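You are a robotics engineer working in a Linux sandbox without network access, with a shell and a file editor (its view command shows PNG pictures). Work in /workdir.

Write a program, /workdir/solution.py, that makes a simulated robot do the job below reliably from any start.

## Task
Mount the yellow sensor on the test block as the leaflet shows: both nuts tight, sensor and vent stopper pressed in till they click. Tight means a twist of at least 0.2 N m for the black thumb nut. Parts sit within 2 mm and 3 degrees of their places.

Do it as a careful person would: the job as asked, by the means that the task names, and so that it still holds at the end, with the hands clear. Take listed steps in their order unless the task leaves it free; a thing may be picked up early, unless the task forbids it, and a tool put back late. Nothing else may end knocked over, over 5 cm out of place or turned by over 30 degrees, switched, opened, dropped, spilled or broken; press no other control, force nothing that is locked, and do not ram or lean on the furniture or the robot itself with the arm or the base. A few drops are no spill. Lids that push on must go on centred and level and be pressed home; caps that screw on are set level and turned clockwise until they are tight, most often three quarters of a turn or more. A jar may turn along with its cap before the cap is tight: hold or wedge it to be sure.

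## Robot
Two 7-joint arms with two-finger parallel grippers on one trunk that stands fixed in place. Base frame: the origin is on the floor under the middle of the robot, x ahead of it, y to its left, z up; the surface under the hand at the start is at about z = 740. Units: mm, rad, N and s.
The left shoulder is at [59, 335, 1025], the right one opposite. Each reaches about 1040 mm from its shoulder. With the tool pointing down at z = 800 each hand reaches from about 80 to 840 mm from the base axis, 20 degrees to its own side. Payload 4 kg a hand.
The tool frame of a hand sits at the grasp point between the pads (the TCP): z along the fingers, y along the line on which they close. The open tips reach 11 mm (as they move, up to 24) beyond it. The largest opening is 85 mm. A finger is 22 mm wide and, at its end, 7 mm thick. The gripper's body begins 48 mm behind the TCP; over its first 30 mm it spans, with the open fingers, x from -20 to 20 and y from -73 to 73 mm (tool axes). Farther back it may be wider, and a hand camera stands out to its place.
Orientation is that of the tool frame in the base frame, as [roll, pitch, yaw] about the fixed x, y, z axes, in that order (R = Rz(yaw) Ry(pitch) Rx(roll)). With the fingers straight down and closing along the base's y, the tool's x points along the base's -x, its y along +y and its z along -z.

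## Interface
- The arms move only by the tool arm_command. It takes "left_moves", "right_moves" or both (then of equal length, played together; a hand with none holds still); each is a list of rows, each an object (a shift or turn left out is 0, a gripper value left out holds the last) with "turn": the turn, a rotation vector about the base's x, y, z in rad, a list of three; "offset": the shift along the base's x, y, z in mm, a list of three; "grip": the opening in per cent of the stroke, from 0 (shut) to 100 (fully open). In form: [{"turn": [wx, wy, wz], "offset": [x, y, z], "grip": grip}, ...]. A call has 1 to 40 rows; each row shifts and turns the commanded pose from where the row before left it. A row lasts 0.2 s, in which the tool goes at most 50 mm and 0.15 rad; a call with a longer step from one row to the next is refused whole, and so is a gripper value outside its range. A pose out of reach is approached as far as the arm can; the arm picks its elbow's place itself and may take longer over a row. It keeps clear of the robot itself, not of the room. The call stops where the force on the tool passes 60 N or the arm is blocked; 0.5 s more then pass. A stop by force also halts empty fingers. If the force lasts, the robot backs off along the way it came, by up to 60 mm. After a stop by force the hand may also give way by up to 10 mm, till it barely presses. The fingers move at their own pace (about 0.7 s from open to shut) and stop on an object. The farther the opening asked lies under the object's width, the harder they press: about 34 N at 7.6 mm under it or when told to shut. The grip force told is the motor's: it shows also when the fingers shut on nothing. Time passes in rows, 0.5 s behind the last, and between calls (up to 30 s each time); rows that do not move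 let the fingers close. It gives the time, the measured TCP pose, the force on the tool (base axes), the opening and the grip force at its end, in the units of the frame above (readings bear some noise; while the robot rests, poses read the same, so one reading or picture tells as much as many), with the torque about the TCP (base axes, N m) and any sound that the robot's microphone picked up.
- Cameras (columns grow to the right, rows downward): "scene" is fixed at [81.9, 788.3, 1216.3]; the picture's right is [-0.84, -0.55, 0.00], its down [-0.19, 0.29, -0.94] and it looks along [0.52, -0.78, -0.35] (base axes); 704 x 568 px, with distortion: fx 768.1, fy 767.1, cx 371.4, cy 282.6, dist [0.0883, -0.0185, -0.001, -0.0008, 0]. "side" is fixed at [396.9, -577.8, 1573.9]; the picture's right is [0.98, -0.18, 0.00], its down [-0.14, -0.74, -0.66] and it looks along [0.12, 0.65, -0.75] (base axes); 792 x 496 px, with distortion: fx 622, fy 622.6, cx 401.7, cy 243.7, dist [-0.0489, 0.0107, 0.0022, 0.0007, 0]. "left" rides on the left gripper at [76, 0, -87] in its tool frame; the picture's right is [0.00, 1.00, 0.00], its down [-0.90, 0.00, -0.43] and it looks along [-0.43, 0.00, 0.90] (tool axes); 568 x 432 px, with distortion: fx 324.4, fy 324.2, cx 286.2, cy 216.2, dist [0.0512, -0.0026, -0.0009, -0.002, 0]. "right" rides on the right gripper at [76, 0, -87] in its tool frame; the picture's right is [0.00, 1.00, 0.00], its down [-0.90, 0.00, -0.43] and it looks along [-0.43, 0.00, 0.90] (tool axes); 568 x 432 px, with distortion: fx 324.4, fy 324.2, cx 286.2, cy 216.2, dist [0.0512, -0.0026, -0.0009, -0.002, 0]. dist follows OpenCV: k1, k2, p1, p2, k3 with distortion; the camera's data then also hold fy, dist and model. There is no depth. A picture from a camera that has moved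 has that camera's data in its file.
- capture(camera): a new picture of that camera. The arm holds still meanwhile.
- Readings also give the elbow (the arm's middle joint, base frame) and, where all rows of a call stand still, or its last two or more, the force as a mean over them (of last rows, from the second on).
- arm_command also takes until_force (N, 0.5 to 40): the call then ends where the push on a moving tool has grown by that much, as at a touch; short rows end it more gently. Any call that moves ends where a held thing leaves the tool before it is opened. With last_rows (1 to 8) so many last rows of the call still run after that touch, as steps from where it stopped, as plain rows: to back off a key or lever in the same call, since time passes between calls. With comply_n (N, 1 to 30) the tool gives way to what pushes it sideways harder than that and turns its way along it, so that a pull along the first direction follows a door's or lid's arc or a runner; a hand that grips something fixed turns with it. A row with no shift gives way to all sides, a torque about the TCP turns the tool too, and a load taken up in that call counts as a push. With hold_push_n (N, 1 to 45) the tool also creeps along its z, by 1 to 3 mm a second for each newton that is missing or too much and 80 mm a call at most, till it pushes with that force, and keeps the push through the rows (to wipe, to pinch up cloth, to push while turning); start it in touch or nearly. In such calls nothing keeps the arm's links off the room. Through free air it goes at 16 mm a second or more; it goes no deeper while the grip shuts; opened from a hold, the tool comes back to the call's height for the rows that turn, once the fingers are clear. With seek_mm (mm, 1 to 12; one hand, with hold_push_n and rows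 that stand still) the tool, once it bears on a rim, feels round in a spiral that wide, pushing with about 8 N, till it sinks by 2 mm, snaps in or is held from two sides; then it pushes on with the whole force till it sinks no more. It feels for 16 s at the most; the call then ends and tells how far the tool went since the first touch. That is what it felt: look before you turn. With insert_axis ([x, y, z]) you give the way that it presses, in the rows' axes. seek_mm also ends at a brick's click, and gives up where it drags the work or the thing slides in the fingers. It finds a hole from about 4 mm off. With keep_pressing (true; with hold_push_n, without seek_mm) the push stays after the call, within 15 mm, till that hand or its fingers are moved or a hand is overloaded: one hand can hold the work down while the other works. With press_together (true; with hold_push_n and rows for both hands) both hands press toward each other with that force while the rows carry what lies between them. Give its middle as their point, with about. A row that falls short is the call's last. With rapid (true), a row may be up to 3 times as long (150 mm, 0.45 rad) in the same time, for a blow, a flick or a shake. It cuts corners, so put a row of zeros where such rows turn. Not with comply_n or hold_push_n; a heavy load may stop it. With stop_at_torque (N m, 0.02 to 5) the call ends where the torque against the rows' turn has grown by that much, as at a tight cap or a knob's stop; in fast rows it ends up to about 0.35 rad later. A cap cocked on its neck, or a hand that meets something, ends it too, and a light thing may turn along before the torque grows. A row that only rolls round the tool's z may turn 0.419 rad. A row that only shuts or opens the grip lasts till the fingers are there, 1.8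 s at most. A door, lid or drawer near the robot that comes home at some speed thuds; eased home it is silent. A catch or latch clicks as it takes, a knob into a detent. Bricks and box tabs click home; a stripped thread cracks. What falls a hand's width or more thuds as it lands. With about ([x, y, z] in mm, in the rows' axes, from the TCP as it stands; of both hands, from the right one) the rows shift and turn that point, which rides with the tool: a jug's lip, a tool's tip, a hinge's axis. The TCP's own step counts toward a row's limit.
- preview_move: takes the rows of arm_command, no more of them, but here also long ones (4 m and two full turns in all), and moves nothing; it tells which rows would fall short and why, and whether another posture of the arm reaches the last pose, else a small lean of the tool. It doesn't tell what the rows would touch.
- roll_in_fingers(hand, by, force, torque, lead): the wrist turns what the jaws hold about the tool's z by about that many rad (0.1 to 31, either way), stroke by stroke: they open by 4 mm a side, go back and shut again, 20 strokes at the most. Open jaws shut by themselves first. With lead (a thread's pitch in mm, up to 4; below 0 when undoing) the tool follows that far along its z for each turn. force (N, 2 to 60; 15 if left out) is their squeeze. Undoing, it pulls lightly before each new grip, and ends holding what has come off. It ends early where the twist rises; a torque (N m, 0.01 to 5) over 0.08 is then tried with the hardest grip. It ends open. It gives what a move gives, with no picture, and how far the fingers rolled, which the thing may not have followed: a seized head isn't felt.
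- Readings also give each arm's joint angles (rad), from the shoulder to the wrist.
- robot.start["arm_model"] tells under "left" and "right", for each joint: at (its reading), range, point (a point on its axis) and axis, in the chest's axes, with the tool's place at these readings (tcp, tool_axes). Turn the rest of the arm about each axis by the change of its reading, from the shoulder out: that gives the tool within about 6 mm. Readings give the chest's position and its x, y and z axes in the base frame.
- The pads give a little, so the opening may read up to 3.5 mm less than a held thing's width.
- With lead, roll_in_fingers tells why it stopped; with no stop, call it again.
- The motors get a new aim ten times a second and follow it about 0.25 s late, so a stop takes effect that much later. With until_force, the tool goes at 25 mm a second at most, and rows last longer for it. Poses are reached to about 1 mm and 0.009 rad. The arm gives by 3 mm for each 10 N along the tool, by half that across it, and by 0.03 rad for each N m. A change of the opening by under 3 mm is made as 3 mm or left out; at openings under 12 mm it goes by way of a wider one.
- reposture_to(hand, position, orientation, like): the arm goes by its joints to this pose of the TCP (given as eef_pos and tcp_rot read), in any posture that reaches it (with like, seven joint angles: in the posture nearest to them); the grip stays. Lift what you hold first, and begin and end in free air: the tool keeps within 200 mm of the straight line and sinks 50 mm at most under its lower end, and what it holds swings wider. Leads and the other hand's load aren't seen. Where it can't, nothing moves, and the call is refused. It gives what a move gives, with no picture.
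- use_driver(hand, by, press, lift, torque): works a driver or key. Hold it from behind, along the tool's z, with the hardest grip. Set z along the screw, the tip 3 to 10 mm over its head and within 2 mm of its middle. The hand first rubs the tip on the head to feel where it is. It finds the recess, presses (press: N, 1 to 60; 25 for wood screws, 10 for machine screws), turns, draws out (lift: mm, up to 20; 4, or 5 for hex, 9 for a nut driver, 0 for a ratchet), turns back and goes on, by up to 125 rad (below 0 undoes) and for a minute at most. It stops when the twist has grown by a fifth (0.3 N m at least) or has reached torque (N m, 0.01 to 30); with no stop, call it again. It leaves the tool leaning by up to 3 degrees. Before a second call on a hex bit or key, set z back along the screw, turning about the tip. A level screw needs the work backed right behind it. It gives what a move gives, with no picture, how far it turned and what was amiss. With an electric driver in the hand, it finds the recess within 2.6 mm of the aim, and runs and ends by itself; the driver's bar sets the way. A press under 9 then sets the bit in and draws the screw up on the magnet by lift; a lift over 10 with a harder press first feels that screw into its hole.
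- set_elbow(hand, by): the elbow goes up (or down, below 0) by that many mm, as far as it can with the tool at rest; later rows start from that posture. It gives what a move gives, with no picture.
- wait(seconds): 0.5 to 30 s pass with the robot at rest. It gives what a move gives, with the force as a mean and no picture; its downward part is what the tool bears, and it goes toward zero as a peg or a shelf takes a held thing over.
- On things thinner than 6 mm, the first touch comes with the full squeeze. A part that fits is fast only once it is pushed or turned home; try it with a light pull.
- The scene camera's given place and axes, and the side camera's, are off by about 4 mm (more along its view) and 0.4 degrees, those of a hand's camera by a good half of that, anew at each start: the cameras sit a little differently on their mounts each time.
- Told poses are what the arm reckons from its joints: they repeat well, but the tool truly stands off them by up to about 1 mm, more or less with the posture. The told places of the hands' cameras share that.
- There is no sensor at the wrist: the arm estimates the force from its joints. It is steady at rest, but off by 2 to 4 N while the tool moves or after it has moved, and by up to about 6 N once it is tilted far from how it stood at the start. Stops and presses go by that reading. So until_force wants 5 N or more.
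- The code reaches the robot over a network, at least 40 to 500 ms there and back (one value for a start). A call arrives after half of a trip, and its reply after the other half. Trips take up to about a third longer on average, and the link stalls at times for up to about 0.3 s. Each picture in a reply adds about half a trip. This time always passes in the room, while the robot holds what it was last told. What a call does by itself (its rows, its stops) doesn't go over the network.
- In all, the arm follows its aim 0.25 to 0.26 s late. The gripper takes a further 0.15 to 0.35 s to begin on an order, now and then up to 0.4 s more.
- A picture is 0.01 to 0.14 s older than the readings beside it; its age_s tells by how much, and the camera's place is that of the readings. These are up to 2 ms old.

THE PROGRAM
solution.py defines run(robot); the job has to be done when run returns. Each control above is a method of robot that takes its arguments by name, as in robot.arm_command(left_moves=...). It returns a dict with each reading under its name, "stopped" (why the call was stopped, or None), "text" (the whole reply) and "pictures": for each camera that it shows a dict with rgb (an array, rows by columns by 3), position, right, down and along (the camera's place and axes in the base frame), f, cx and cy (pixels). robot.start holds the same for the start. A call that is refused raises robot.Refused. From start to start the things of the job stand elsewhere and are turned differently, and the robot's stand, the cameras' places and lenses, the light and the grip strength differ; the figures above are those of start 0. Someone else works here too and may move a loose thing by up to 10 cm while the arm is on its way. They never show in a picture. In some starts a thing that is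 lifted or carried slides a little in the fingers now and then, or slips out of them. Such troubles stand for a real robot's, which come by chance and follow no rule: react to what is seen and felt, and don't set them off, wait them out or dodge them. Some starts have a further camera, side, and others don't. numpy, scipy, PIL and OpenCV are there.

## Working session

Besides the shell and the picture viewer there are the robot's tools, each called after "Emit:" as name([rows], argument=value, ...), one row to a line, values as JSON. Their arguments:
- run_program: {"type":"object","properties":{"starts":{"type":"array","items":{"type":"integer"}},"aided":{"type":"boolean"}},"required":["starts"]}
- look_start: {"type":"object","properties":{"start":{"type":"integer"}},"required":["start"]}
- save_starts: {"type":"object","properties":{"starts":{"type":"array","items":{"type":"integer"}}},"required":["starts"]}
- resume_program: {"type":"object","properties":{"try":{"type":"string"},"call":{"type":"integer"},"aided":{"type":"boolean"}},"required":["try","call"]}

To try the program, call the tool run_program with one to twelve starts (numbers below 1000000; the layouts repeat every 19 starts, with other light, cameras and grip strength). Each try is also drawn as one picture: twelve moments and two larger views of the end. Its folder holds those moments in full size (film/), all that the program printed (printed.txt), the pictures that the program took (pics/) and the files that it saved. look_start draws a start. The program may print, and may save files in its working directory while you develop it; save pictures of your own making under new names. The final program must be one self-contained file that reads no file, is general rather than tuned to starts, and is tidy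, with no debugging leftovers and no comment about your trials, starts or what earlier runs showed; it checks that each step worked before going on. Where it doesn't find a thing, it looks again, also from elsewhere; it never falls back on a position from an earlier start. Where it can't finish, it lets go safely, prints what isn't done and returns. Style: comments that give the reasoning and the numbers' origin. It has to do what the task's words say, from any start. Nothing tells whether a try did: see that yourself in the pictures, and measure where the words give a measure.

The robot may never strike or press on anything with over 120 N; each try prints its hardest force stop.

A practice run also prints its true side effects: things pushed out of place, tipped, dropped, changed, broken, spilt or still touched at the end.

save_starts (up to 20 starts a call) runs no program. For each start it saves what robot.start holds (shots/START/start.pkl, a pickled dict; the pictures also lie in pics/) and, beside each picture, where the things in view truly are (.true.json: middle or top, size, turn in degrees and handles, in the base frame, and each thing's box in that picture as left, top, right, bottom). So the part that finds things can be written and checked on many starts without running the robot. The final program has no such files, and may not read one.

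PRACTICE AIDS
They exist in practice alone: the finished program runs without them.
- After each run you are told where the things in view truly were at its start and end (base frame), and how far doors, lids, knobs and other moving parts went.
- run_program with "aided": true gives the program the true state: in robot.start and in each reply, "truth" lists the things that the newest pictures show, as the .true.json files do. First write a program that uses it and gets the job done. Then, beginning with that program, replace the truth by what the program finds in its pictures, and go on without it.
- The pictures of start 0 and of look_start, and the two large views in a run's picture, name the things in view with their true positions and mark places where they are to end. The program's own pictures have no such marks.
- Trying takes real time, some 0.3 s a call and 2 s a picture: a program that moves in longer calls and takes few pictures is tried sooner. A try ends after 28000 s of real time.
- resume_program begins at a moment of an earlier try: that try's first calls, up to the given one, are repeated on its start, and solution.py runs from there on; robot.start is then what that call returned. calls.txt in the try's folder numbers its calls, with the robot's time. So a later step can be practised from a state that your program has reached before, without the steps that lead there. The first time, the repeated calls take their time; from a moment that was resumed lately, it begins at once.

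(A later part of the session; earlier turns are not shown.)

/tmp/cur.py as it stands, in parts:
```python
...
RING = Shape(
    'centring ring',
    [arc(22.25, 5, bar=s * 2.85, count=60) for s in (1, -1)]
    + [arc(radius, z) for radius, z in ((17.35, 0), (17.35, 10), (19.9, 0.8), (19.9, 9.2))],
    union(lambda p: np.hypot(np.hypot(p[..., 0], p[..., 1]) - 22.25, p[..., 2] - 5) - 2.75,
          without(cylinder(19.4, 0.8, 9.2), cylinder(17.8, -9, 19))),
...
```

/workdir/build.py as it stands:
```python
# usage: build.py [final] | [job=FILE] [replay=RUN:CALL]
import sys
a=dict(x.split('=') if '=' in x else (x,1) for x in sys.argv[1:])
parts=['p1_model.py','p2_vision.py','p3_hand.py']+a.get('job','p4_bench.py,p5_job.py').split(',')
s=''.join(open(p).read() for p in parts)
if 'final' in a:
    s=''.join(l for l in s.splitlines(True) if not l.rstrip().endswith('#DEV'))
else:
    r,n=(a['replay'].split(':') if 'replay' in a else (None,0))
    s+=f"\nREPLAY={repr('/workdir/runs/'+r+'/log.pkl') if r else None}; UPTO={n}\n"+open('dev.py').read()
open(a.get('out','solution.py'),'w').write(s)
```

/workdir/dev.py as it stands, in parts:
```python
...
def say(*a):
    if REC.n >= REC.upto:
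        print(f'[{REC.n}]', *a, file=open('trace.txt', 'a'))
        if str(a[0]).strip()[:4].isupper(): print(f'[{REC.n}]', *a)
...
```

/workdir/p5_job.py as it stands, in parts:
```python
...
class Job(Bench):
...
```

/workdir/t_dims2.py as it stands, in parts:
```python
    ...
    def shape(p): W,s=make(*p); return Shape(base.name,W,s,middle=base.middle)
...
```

```bash
cd /workdir; cat > x_last.py <<'E'

# test of the last resort: the ring counts as lost, and only the second look may find it
_ex, _as = Job.examine, Job.assemble
def examine(self, shape, point, eye, yaw=np.pi / 2):
    if shape is RING and yaw < 2: return False
    say('LASTLOOK', shape.name, point, yaw); return _ex(self, shape, point, eye, yaw)
def assemble(self):
    self.loose = [t for t in self.loose if t.shape is not RING]; _as(self)
Job.examine, Job.assemble = examine, assemble
E
python3 build.py job=p4_bench.py,p5_job.py,x_last.py
```

```text
(no output)
```

Emit:
run_program(starts=[103], aided=true)

```text
start 103: the program ran to its end; ended at 1215 s after 529 calls; force stops 0; side effects: none; picture: runs/061_start103/film.png
truly, at the start (base frame, mm): centring ring middle [633.0, 76.0, 745.0], turned -32.0 degrees; adapter flange middle [392.0, -75.0, 755.0], turned 51.0 degrees; claw clamp middle [586.0, -263.0, 749.0], turned 163.0 degrees; claw clamp middle [633.0, -351.0, 749.0], turned -137.0 degrees; black thumb nut middle [698.0, -104.0, 748.0], turned 37.0 degrees; black thumb nut middle [733.0, -263.0, 748.0], turned 70.0 degrees; yellow sensor middle [538.0, 179.0, 756.0], turned -121.0 degrees; vent stopper middle [680.0, 182.0, 749.0], turned -11.0 degrees
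truly, at the end (base frame, mm): centring ring middle [580.0, -70.0, 776.0], turned -44.0 degrees; adapter flange middle [581.0, -70.0, 793.0], turned 65.0 degrees; claw clamp middle [581.0, -34.0, 783.0], turned 91.0 degrees; claw clamp middle [580.0, -106.0, 783.0], turned -89.0 degrees; black thumb nut middle [580.0, -28.0, 800.0], turned 19.0 degrees; black thumb nut middle [580.0, -112.0, 800.0], turned 47.0 degrees; yellow sensor middle [581.0, -70.0, 832.0], turned 59.0 degrees; vent stopper middle [580.0, -162.0, 776.0], turned -157.0 degrees; red scrap tray middle [610.0, 410.0, 754.0], turned -90.0 degrees; silver end plate middle [430.0, -760.0, 755.0], turned -90.0 degrees; new filter element middle [600.0, 770.0, 768.0], turned -90.0 degrees
[124] LASTLOOK centring ring [ 594.   -175.86  790.72] 3.141592653589793
[130] LASTLOOK centring ring [ 594.94 -213.44  750.72] 3.141592653589793
[136] LASTLOOK centring ring [632.67  74.67 750.  ] 3.141592653589793
[340]   PICK FAILED True 34.0 [ 0.23  0.22 -0.24] (580,-28,800 y19 t0) (691,-313,748 y69 t0)
[344] LASTLOOK thumb nut [ 693. -315.  750.] 1.5707963267948966
[484] LASTLOOK vent stopper [470.12 277.65 750.  ] 1.5707963267948966
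cpu 123 calls 529
```

```bash
cd /workdir; python3 sm.py 061; tail -22 runs/061_start103/trace.txt | cut -c1-170; python3 build.py final; awk 'length>120' solution.py; python3 -m pyflakes solution.py 2>/dev/null; grep -n "say(\|DEV\|REC" solution.py
```

```text
103 LASTLOOK examine examine LASTLOOK examine examine LASTLOOK examine  | rin L2 s(0.8 0.8 0.5°)  | fla L0 c1.0 c0.2 s(0.7 0.1 0.2°)  | cla L-2 fell s(0.9 0.8 0.5°) s(0.8 0.5 0.2°)  | cla L-2 fell s(1.0 0.3 0.8°) s(0.8 0.8 0.3°)  | nut SLID0.5 L-2 r2 r2 r2 r2 r2 r2 r2 r2 r2 r2 r2 r2 r2 r2 r2 r2 r2 r2 r2 r2 r2 r2 r2 r2 r0 r0 s(0.7 0.2 0.5°)  | nut PICK LASTLOOK examine  | nut SLID0.57 L-2 r2 r2 r2 r2 r2 r2 r2 r2 r2 r2 r2 r2 r2 r2 r2 r2 r2 r2 r2 r2 r2 r2 r2 r2 r1 r0 s(0.8 0.1 0.5°)  | sen L0 s(0.8 1.0 0.2°) p10 p24 s(0.8 0.6 0.4°) refit  | sto> SLID0.55 refit LASTLOOK examine examine refit  | sto L1 s(0.9 0.2 0.3°) p10 p24 s(0.8 0.1 0.4°)
[452]   press 24 snap [ 1.67 -0.98 -0.42] [-4.   3.  24.3] (581,-71,832 y59 t1)
[456]   sits 0.78 [ 0.31 -0.46  0.49] [-0.34  0.12 -0.  ] (581,-70,832 y59 t0)
[462]   flip vent stopper 0.62 0.5
[462]   refit vent stopper 0.62 [-2.8   6.57 -0.05]
[462] vent stopper left 3.56 [687.05 179.73 751.09] 0.62 err [ 1.2 -1.1  2.1] w 17.8 lean [0. 0.] stage (array([470., 280.]), 0)
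[467]   grip 17.7 17.5
[471]   in hand 0.55 0.63 0.67 [-1.39 -0.06  2.7 ] [-0.  2.  0.] true [-0.3 -1.  -0.7] (464,284,775 y-32 t92)
[481]   flip vent stopper 0.42 0.35
[481]   refit vent stopper 0.42 [-0.59 -3.06 -0.02]
[484] LASTLOOK vent stopper [470.12 277.65 750.  ] 1.5707963267948966
[490]   examine vent stopper [470.12 277.65 750.  ] (0.45, np.float64(90.0), array([ 0.8, -1.3,  2.2])) (463,281,749 y-114 t91)
[490]   examine vent stopper [479.66 262.48 775.  ] (0.45, np.float64(90.0), array([ 0.8, -1.3,  2.1])) (463,281,749 y-114 t91)
[496]   flip vent stopper 0.49 0.38
[496]   refit vent stopper 0.49 [ 0.47 -0.42 -0.03]
[496] vent stopper left 1.75 [469.55 276.4  751.12] 0.49 err [ 1.3 -1.7  2.1] w 17.8 lean [30. 60.] stage None
[501]   grip 17.2 19.2
[505]   in hand 0.91 0.91 0.92 [1.05 0.01 0.07] [-0.   0.4  0. ] true [-0.3 -2.2  2.9] (582,-161,801 y-157 t2)
[509]   lowered [-0.03 -0.56  0.6 ] [-1.9 -1.2  8.4]
[516]   sits 0.88 [-0.18 -0.01 -0.3 ] [ 0.07 -0.29  0.  ] (580,-162,777 y-157 t0)
[522]   press 10 None [ 0.06 -0.9   0.13] [-1.7 -1.4  9.4] (581,-162,777 y-157 t0)
[523]   press 24 snap [-0.14 -0.9  -0.97] [-6.6 -3.6 23.3] (580,-162,776 y-157 t0)
[527]   sits 0.79 [-0.04  0.11  0.29] [-0.33 -0.3   0.  ] (580,-162,776 y-157 t0)
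```

Emit:
run_program(starts=[110,111,112,113,114,115,116,117,118,119,120,121])

```text
start 110: the program ran to its end; ended at 975 s after 397 calls; force stops 0; side effects: none; picture: runs/062_start110/film.png
truly, at the start (base frame, mm): centring ring middle [647.0, 285.0, 745.0], turned -179.0 degrees; adapter flange middle [444.0, 201.0, 755.0], turned -32.0 degrees; claw clamp middle [665.0, -251.0, 749.0], turned -63.0 degrees; claw clamp middle [538.0, -171.0, 749.0], turned 142.0 degrees; black thumb nut middle [484.0, 26.0, 748.0], turned -23.0 degrees; black thumb nut middle [675.0, -62.0, 748.0], turned 67.0 degrees; yellow sensor middle [507.0, 373.0, 756.0], turned -66.0 degrees; vent stopper middle [447.0, 95.0, 749.0], turned -153.0 degrees; red scrap tray middle [610.0, 560.0, 754.0], turned -90.0 degrees; sensor stand middle [720.0, 190.0, 751.0], turned -90.0 degrees
truly, at the end (base frame, mm): centring ring middle [580.0, 80.0, 776.0], turned 165.0 degrees; adapter flange middle [580.0, 80.0, 793.0], turned -65.0 degrees; claw clamp middle [580.0, 44.0, 783.0], turned -90.0 degrees; claw clamp middle [580.0, 116.0, 783.0], turned 90.0 degrees; black thumb nut middle [580.0, 122.0, 800.0], turned -46.0 degrees; black thumb nut middle [580.0, 38.0, 800.0], turned 27.0 degrees; yellow sensor middle [580.0, 80.0, 832.0], turned 75.0 degrees; vent stopper middle [580.0, -12.0, 776.0], turned -135.0 degrees; silver end plate middle [430.0, -610.0, 755.0], turned -90.0 degrees; red scrap tray middle [610.0, 560.0, 754.0], turned -90.0 degrees; black middle plate middle [430.0, -730.0, 745.0], turned -90.0 degrees; thin stator middle [530.0, -730.0, 749.0], turned -90.0 degrees; thick stator middle [630.0, -730.0, 753.0],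 turned -90.0 degrees

start 111: the program ran to its end; ended at 1088 s after 401 calls; force stops 0; side effects: none; picture: runs/062_start111/film.png
truly, at the start (base frame, mm): centring ring middle [687.0, 396.0, 745.0], turned -123.0 degrees; adapter flange middle [687.0, 70.0, 755.0], turned 89.0 degrees; claw clamp middle [672.0, -292.0, 749.0], turned -73.0 degrees; claw clamp middle [468.0, -232.0, 749.0], turned 26.0 degrees; black thumb nut middle [657.0, -214.0, 748.0], turned -21.0 degrees; black thumb nut middle [678.0, -112.0, 748.0], turned 174.0 degrees; yellow sensor middle [376.0, 277.0, 756.0], turned -17.0 degrees; vent stopper middle [518.0, 174.0, 749.0], turned -113.0 degrees; sensor stand middle [720.0, 190.0, 751.0], turned -90.0 degrees
truly, at the end (base frame, mm): centring ring middle [579.0, 80.0, 776.0], turned -137.0 degrees; adapter flange middle [579.0, 80.0, 793.0], turned 92.0 degrees; claw clamp middle [580.0, 44.0, 783.0], turned -90.0 degrees; claw clamp middle [580.0, 116.0, 783.0], turned 90.0 degrees; black thumb nut middle [580.0, 38.0, 800.0], turned -49.0 degrees; black thumb nut middle [580.0, 122.0, 800.0], turned 168.0 degrees; yellow sensor middle [579.0, 80.0, 832.0], turned 75.0 degrees; vent stopper middle [580.0, -12.0, 776.0], turned -118.0 degrees; silver end plate middle [430.0, -610.0, 755.0], turned -90.0 degrees; red scrap tray middle [610.0, 560.0, 754.0], turned -90.0 degrees; black middle plate middle [430.0, -730.0, 745.0], turned -90.0 degrees; thin stator middle [530.0, -730.0, 749.0], turned -90.0 degrees; thick stator middle [630.0, -730.0, 753.0], turned -90.0 degrees

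start 112: the program ran to its end; ended at 1068 s after 463 calls; force stops 0; side effects: none; picture: runs/062_start112/film.png
truly, at the start (base frame, mm): centring ring middle [593.0, 219.0, 745.0], turned -100.0 degrees; adapter flange middle [798.0, 47.0, 755.0], turned 118.0 degrees; claw clamp middle [739.0, 264.0, 749.0], turned -173.0 degrees; claw clamp middle [604.0, -260.0, 749.0], turned -77.0 degrees; black thumb nut middle [664.0, -116.0, 748.0], turned 106.0 degrees; black thumb nut middle [652.0, -218.0, 748.0], turned -90.0 degrees; yellow sensor middle [560.0, 2.0, 756.0], turned -138.0 degrees; vent stopper middle [610.0, 352.0, 749.0], turned 45.0 degrees
truly, at the end (base frame, mm): centring ring middle [680.0, 80.0, 776.0], turned -131.0 degrees; adapter flange middle [680.0, 80.0, 793.0], turned 74.0 degrees; claw clamp middle [679.0, 117.0, 783.0], turned 90.0 degrees; claw clamp middle [680.0, 45.0, 783.0], turned -90.0 degrees; black thumb nut middle [680.0, 122.0, 800.0], turned 86.0 degrees; black thumb nut middle [680.0, 38.0, 800.0], turned -113.0 degrees; yellow sensor middle [680.0, 80.0, 832.0], turned 90.0 degrees; vent stopper middle [680.0, -12.0, 776.0], turned -150.0 degrees; silver end plate middle [530.0, -610.0, 755.0], turned -90.0 degrees; black middle plate middle [530.0, -730.0, 745.0], turned -90.0 degrees; red scrap tray middle [710.0, 560.0, 754.0], turned -90.0 degrees; thin stator middle [630.0, -730.0, 749.0], turned -90.0 degrees

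start 113: the program ran to its end; ended at 1083 s after 461 calls; force stops 0; side effects: none; picture: runs/062_start113/film.png
truly, at the start (base frame, mm): centring ring middle [507.0, 184.0, 745.0], turned -169.0 degrees; adapter flange middle [628.0, 283.0, 755.0], turned -115.0 degrees; claw clamp middle [564.0, -190.0, 749.0], turned 48.0 degrees; claw clamp middle [658.0, -223.0, 749.0], turned -175.0 degrees; black thumb nut middle [736.0, -180.0, 748.0], turned -61.0 degrees; black thumb nut middle [625.0, -139.0, 748.0], turned 180.0 degrees; yellow sensor middle [472.0, 69.0, 756.0], turned 5.0 degrees; vent stopper middle [672.0, -97.0, 749.0], turned 108.0 degrees
truly, at the end (base frame, mm): centring ring middle [630.0, 80.0, 776.0], turned -169.0 degrees; adapter flange middle [631.0, 80.0, 793.0], turned -145.0 degrees; claw clamp middle [631.0, 116.0, 783.0], turned 90.0 degrees; claw clamp middle [630.0, 44.0, 783.0], turned -90.0 degrees; black thumb nut middle [630.0, 38.0, 800.0], turned -82.0 degrees; black thumb nut middle [630.0, 122.0, 800.0], turned 156.0 degrees; yellow sensor middle [631.0, 80.0, 832.0], turned -131.0 degrees; vent stopper middle [630.0, -12.0, 776.0], turned -96.0 degrees; silver end plate middle [480.0, -610.0, 755.0], turned -90.0 degrees; black middle plate middle [480.0, -730.0, 745.0], turned -90.0 degrees; red scrap tray middle [660.0, 560.0, 754.0], turned -90.0 degrees; thin stator middle [580.0, -730.0, 749.0], turned -90.0 degrees

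start 114: the program ran to its end; ended at 1069 s after 461 calls; force stops 0; side effects: none; picture: runs/062_start114/film.png
truly, at the start (base frame, mm): centring ring middle [493.0, 49.0, 745.0], turned -60.0 degrees; adapter flange middle [673.0, 326.0, 755.0], turned -147.0 degrees; claw clamp middle [418.0, -34.0, 749.0], turned -99.0 degrees; claw clamp middle [766.0, 4.0, 749.0], turned -40.0 degrees; black thumb nut middle [754.0, -143.0, 748.0], turned 97.0 degrees; black thumb nut middle [771.0, -255.0, 748.0], turned -82.0 degrees; yellow sensor middle [504.0, 150.0, 756.0], turned -67.0 degrees; vent stopper middle [519.0, 213.0, 749.0], turned -120.0 degrees
truly, at the end (base frame, mm): centring ring middle [630.0, 130.0, 776.0], turned -45.0 degrees; adapter flange middle [630.0, 129.0, 793.0], turned -163.0 degrees; claw clamp middle [630.0, 94.0, 783.0], turned -90.0 degrees; claw clamp middle [631.0, 166.0, 783.0], turned 90.0 degrees; black thumb nut middle [630.0, 172.0, 800.0], turned 134.0 degrees; black thumb nut middle [630.0, 88.0, 800.0], turned -47.0 degrees; yellow sensor middle [630.0, 129.0, 832.0], turned 76.0 degrees; vent stopper middle [630.0, 38.0, 776.0], turned -144.0 degrees; silver end plate middle [480.0, -560.0, 755.0], turned -90.0 degrees; black middle plate middle [480.0, -680.0, 745.0], turned -90.0 degrees; thin stator middle [580.0, -680.0, 749.0], turned -90.0 degrees; red scrap tray middle [660.0, 610.0, 754.0], turned -90.0 degrees; thick stator middle [680.0, -680.0, 753.0], turned -90.0 degrees

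start 115: the program ran to its end; ended at 1101 s after 435 calls; force stops 0; side effects: none; picture: runs/062_start115/film.png
truly, at the start (base frame, mm): centring ring middle [598.0, 299.0, 745.0], turned 165.0 degrees; adapter flange middle [521.0, 110.0, 755.0], turned 71.0 degrees; claw clamp middle [790.0, -56.0, 749.0], turned 123.0 degrees; claw clamp middle [536.0, -226.0, 749.0], turned -44.0 degrees; black thumb nut middle [544.0, 19.0, 748.0], turned 21.0 degrees; black thumb nut middle [704.0, -222.0, 748.0], turned -175.0 degrees; yellow sensor middle [684.0, 323.0, 756.0], turned 61.0 degrees; vent stopper middle [674.0, 360.0, 749.0], turned 86.0 degrees
truly, at the end (base frame, mm): centring ring middle [630.0, 80.0, 776.0], turned 149.0 degrees; adapter flange middle [630.0, 79.0, 793.0], turned 71.0 degrees; claw clamp middle [630.0, 117.0, 783.0], turned 90.0 degrees; claw clamp middle [629.0, 44.0, 783.0], turned -90.0 degrees; black thumb nut middle [630.0, 122.0, 800.0], turned 1.0 degrees; black thumb nut middle [630.0, 38.0, 800.0], turned -179.0 degrees; yellow sensor middle [630.0, 79.0, 832.0], turned -42.0 degrees; vent stopper middle [630.0, -12.0, 776.0], turned 18.0 degrees; silver end plate middle [480.0, -610.0, 755.0], turned -90.0 degrees; black middle plate middle [480.0, -730.0, 745.0], turned -90.0 degrees; red scrap tray middle [660.0, 560.0, 754.0], turned -90.0 degrees; thin stator middle [580.0, -730.0, 749.0], turned -90.0 degrees

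start 116: the program ran to its end; ended at 988 s after 430 calls; force stops 0; side effects: none; picture: runs/062_start116/film.png
truly, at the start (base frame, mm): centring ring middle [724.0, -15.0, 745.0], turned -35.0 degrees; adapter flange middle [453.0, -29.0, 755.0], turned -57.0 degrees; claw clamp middle [709.0, -98.0, 749.0], turned -29.0 degrees; claw clamp middle [534.0, -284.0, 749.0], turned 49.0 degrees; black thumb nut middle [604.0, -329.0, 748.0], turned 143.0 degrees; black thumb nut middle [716.0, -164.0, 748.0], turned 144.0 degrees; yellow sensor middle [620.0, 231.0, 756.0], turned -82.0 degrees; vent stopper middle [521.0, 266.0, 749.0], turned -129.0 degrees; sensor stand middle [720.0, 90.0, 751.0], turned -90.0 degrees; red scrap tray middle [610.0, 460.0, 754.0], turned -90.0 degrees
truly, at the end (base frame, mm): centring ring middle [580.0, -19.0, 776.0], turned 2.0 degrees; adapter flange middle [580.0, -20.0, 793.0], turned -57.0 degrees; claw clamp middle [581.0, 16.0, 783.0], turned 90.0 degrees; claw clamp middle [580.0, -56.0, 783.0], turned -90.0 degrees; black thumb nut middle [580.0, -62.0, 800.0], turned 133.0 degrees; black thumb nut middle [580.0, 22.0, 800.0], turned -160.0 degrees; yellow sensor middle [580.0, -20.0, 832.0], turned 61.0 degrees; vent stopper middle [580.0, -112.0, 776.0], turned -150.0 degrees; red scrap tray middle [610.0, 460.0, 754.0], turned -90.0 degrees; silver end plate middle [430.0, -710.0, 755.0], turned -90.0 degrees; black middle plate middle [430.0, -830.0, 745.0], turned -90.0 degrees

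start 117: the program ran to its end; ended at 1092 s after 376 calls; force stops 0; side effects: none; picture: runs/062_start117/film.png
truly, at the start (base frame, mm): centring ring middle [606.0, 397.0, 745.0], turned 62.0 degrees; adapter flange middle [386.0, 175.0, 755.0], turned -159.0 degrees; claw clamp middle [672.0, 48.0, 749.0], turned -107.0 degrees; claw clamp middle [716.0, -115.0, 749.0], turned -169.0 degrees; black thumb nut middle [462.0, 58.0, 748.0], turned 178.0 degrees; black thumb nut middle [656.0, -127.0, 748.0], turned 30.0 degrees; yellow sensor middle [605.0, 282.0, 756.0], turned -169.0 degrees; vent stopper middle [453.0, 357.0, 749.0], turned -61.0 degrees
truly, at the end (base frame, mm): centring ring middle [580.0, 130.0, 776.0], turned 62.0 degrees; adapter flange middle [581.0, 131.0, 793.0], turned -159.0 degrees; claw clamp middle [580.0, 166.0, 783.0], turned 90.0 degrees; claw clamp middle [580.0, 95.0, 783.0], turned -90.0 degrees; black thumb nut middle [580.0, 172.0, 800.0], turned 160.0 degrees; black thumb nut middle [580.0, 88.0, 800.0], turned -8.0 degrees; yellow sensor middle [581.0, 131.0, 832.0], turned -75.0 degrees; vent stopper middle [580.0, 38.0, 776.0], turned -120.0 degrees; silver end plate middle [430.0, -560.0, 755.0], turned -90.0 degrees; black middle plate middle [430.0, -680.0, 745.0], turned -90.0 degrees; thin stator middle [530.0, -680.0, 749.0], turned -90.0 degrees; red scrap tray middle [610.0, 610.0, 754.0], turned -90.0 degrees; thick stator middle [630.0, -680.0, 753.0], turned -90.0 degrees

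start 118: the program ran to its end; ended at 1161 s after 426 calls; force stops 0; side effects: none; picture: runs/062_start118/film.png
truly, at the start (base frame, mm): centring ring middle [452.0, 69.0, 745.0], turned 10.0 degrees; adapter flange middle [699.0, 71.0, 755.0], turned -57.0 degrees; claw clamp middle [774.0, 93.0, 749.0], turned 89.0 degrees; claw clamp middle [580.0, -109.0, 749.0], turned -29.0 degrees; black thumb nut middle [767.0, -290.0, 748.0], turned -98.0 degrees; black thumb nut middle [747.0, -40.0, 748.0], turned -29.0 degrees; yellow sensor middle [584.0, 336.0, 756.0], turned 62.0 degrees; vent stopper middle [761.0, 173.0, 749.0], turned 103.0 degrees; sensor stand middle [720.0, 190.0, 751.0], turned -90.0 degrees; red scrap tray middle [610.0, 560.0, 754.0], turned -90.0 degrees
truly, at the end (base frame, mm): centring ring middle [580.0, 80.0, 776.0], turned 8.0 degrees; adapter flange middle [580.0, 81.0, 793.0], turned -57.0 degrees; claw clamp middle [580.0, 45.0, 783.0], turned -90.0 degrees; claw clamp middle [580.0, 116.0, 783.0], turned 90.0 degrees; black thumb nut middle [580.0, 38.0, 800.0], turned -117.0 degrees; black thumb nut middle [580.0, 122.0, 800.0], turned 25.0 degrees; yellow sensor middle [580.0, 81.0, 832.0], turned -119.0 degrees; vent stopper middle [580.0, -12.0, 776.0], turned -154.0 degrees; silver end plate middle [430.0, -610.0, 755.0], turned -90.0 degrees; red scrap tray middle [610.0, 560.0, 754.0], turned -90.0 degrees; black middle plate middle [430.0, -730.0, 745.0], turned -90.0 degrees; thin stator middle [530.0, -730.0, 749.0], turned -90.0 degrees; thick stator middle [630.0, -730.0, 753.0], turned -90.0 degrees

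start 119: the program ran to its end; ended at 1080 s after 446 calls; force stops 0; side effects: none; picture: runs/062_start119/film.png
truly, at the start (base frame, mm): centring ring middle [624.0, 202.0, 745.0], turned -79.0 degrees; adapter flange middle [776.0, 19.0, 755.0], turned -10.0 degrees; claw clamp middle [740.0, -74.0, 749.0], turned -138.0 degrees; claw clamp middle [531.0, 32.0, 749.0], turned 2.0 degrees; black thumb nut middle [525.0, -162.0, 748.0], turned -97.0 degrees; black thumb nut middle [624.0, -293.0, 748.0], turned -17.0 degrees; yellow sensor middle [785.0, 267.0, 756.0], turned 168.0 degrees; vent stopper middle [692.0, 283.0, 749.0], turned -176.0 degrees; sensor stand middle [770.0, 140.0, 751.0], turned -90.0 degrees; red scrap tray middle [660.0, 510.0, 754.0], turned -90.0 degrees
truly, at the end (base frame, mm): centring ring middle [630.0, 30.0, 776.0], turned -95.0 degrees; adapter flange middle [630.0, 31.0, 793.0], turned 36.0 degrees; claw clamp middle [630.0, -6.0, 783.0], turned -90.0 degrees; claw clamp middle [630.0, 66.0, 783.0], turned 90.0 degrees; black thumb nut middle [630.0, 72.0, 800.0], turned -99.0 degrees; black thumb nut middle [630.0, -12.0, 800.0], turned -36.0 degrees; yellow sensor middle [630.0, 31.0, 832.0], turned -145.0 degrees; vent stopper middle [630.0, -62.0, 776.0], turned -63.0 degrees; silver end plate middle [480.0, -660.0, 755.0], turned -90.0 degrees; red scrap tray middle [660.0, 510.0, 754.0], turned -90.0 degrees; black middle plate middle [480.0, -780.0, 745.0], turned -90.0 degrees

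start 120: the program ran to its end; ended at 1131 s after 451 calls; force stops 0; side effects: none; picture: runs/062_start120/film.png
truly, at the start (base frame, mm): centring ring middle [520.0, 89.0, 745.0], turned 36.0 degrees; adapter flange middle [725.0, 244.0, 755.0], turned -59.0 degrees; claw clamp middle [737.0, -81.0, 749.0], turned -116.0 degrees; claw clamp middle [766.0, -157.0, 749.0], turned -99.0 degrees; black thumb nut middle [511.0, -179.0, 748.0], turned 112.0 degrees; black thumb nut middle [729.0, -215.0, 748.0], turned 132.0 degrees; yellow sensor middle [537.0, 167.0, 756.0], turned 8.0 degrees; vent stopper middle [766.0, 2.0, 749.0], turned -83.0 degrees
truly, at the end (base frame, mm): centring ring middle [630.0, -20.0, 776.0], turned 21.0 degrees; adapter flange middle [630.0, -20.0, 793.0], turned -75.0 degrees; claw clamp middle [630.0, 17.0, 783.0], turned 90.0 degrees; claw clamp middle [630.0, -56.0, 783.0], turned -90.0 degrees; black thumb nut middle [630.0, 22.0, 800.0], turned 102.0 degrees; black thumb nut middle [630.0, -62.0, 800.0], turned 96.0 degrees; yellow sensor middle [630.0, -20.0, 832.0], turned -134.0 degrees; vent stopper middle [630.0, -112.0, 776.0], turned -122.0 degrees; silver end plate middle [480.0, -710.0, 755.0], turned -90.0 degrees; red scrap tray middle [660.0, 460.0, 754.0], turned -90.0 degrees

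start 121: the program ran to its end; ended at 1070 s after 395 calls; force stops 0; side effects: none; picture: runs/062_start121/film.png
truly, at the start (base frame, mm): centring ring middle [590.0, 167.0, 745.0], turned 175.0 degrees; adapter flange middle [480.0, 67.0, 755.0], turned -51.0 degrees; claw clamp middle [431.0, -180.0, 749.0], turned 63.0 degrees; claw clamp middle [378.0, -332.0, 749.0], turned 10.0 degrees; black thumb nut middle [666.0, -169.0, 748.0], turned 77.0 degrees; black thumb nut middle [621.0, -348.0, 748.0], turned -4.0 degrees; yellow sensor middle [674.0, 98.0, 756.0], turned -125.0 degrees; vent stopper middle [789.0, -98.0, 749.0], turned -174.0 degrees; red scrap tray middle [610.0, 360.0, 754.0], turned -90.0 degrees; sensor stand middle [720.0, -10.0, 751.0], turned -90.0 degrees
truly, at the end (base frame, mm): centring ring middle [580.0, -120.0, 776.0], turned 146.0 degrees; adapter flange middle [580.0, -120.0, 793.0], turned -81.0 degrees; claw clamp middle [580.0, -83.0, 783.0], turned 90.0 degrees; claw clamp middle [580.0, -156.0, 783.0], turned -90.0 degrees; black thumb nut middle [580.0, -78.0, 800.0], turned 46.0 degrees; black thumb nut middle [580.0, -162.0, 800.0], turned -14.0 degrees; yellow sensor middle [580.0, -120.0, 832.0], turned 75.0 degrees; vent stopper middle [580.0, -212.0, 776.0], turned -164.0 degrees; red scrap tray middle [610.0, 360.0, 754.0], turned -90.0 degrees; new filter element middle [600.0, 720.0, 768.0], turned -90.0 degrees; silver end plate middle [430.0, -810.0, 755.0], turned -90.0 degrees
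```

View /workdir/runs/062_start115/film.png

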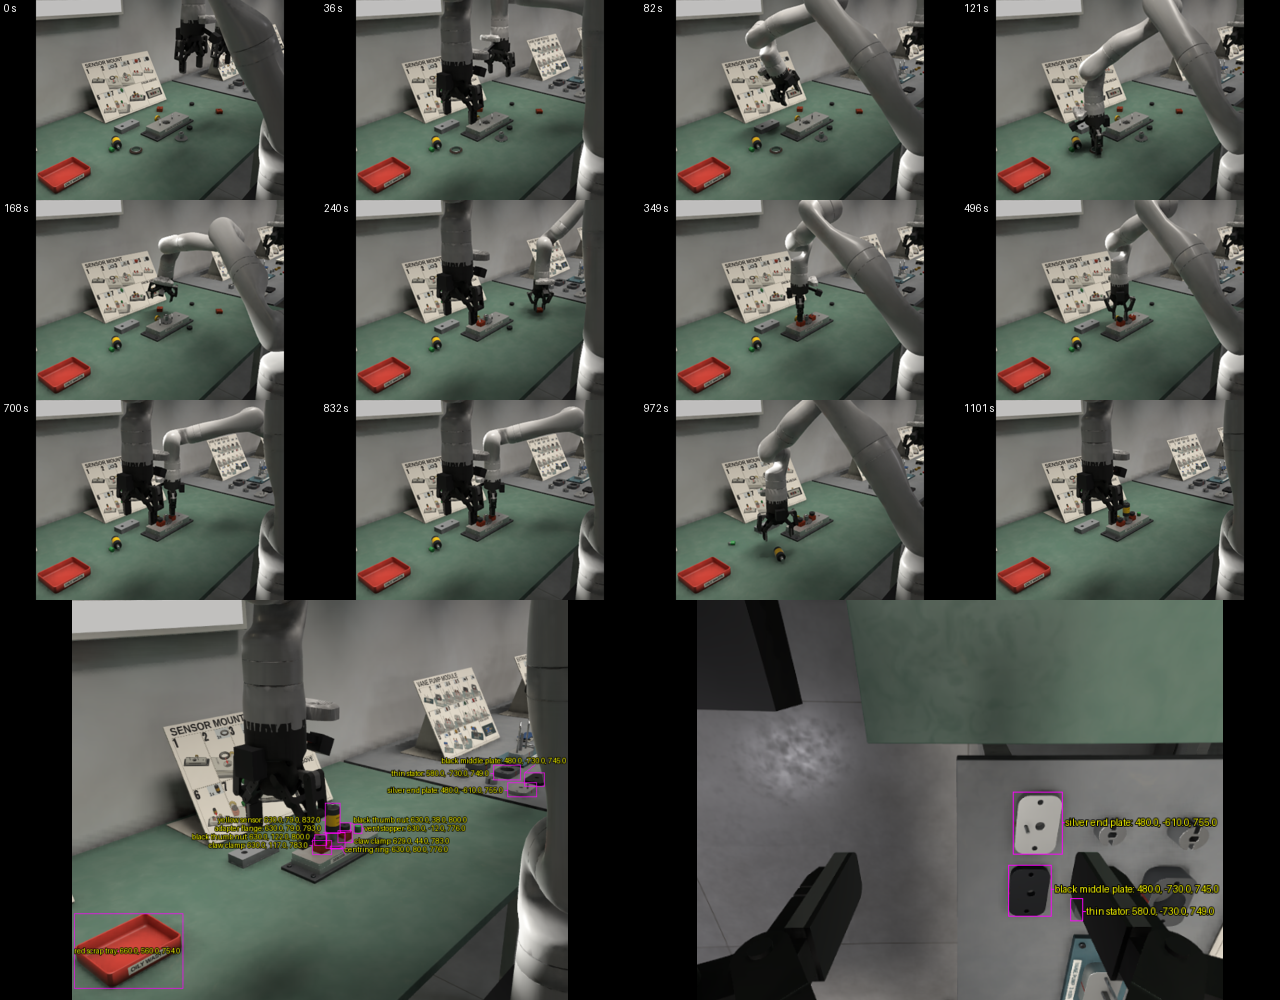

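```bash
cd /workdir; cmp solution.py runs/062_start121/solution.py && echo same; wc -c runs/062_*/printed.txt | tail -13
```

```text
same
0 runs/062_start110/printed.txt
0 runs/062_start111/printed.txt
0 runs/062_start112/printed.txt
0 runs/062_start113/printed.txt
0 runs/062_start114/printed.txt
0 runs/062_start115/printed.txt
0 runs/062_start116/printed.txt
0 runs/062_start117/printed.txt
0 runs/062_start118/printed.txt
0 runs/062_start119/printed.txt
0 runs/062_start120/printed.txt
0 runs/062_start121/printed.txt
0 total
```

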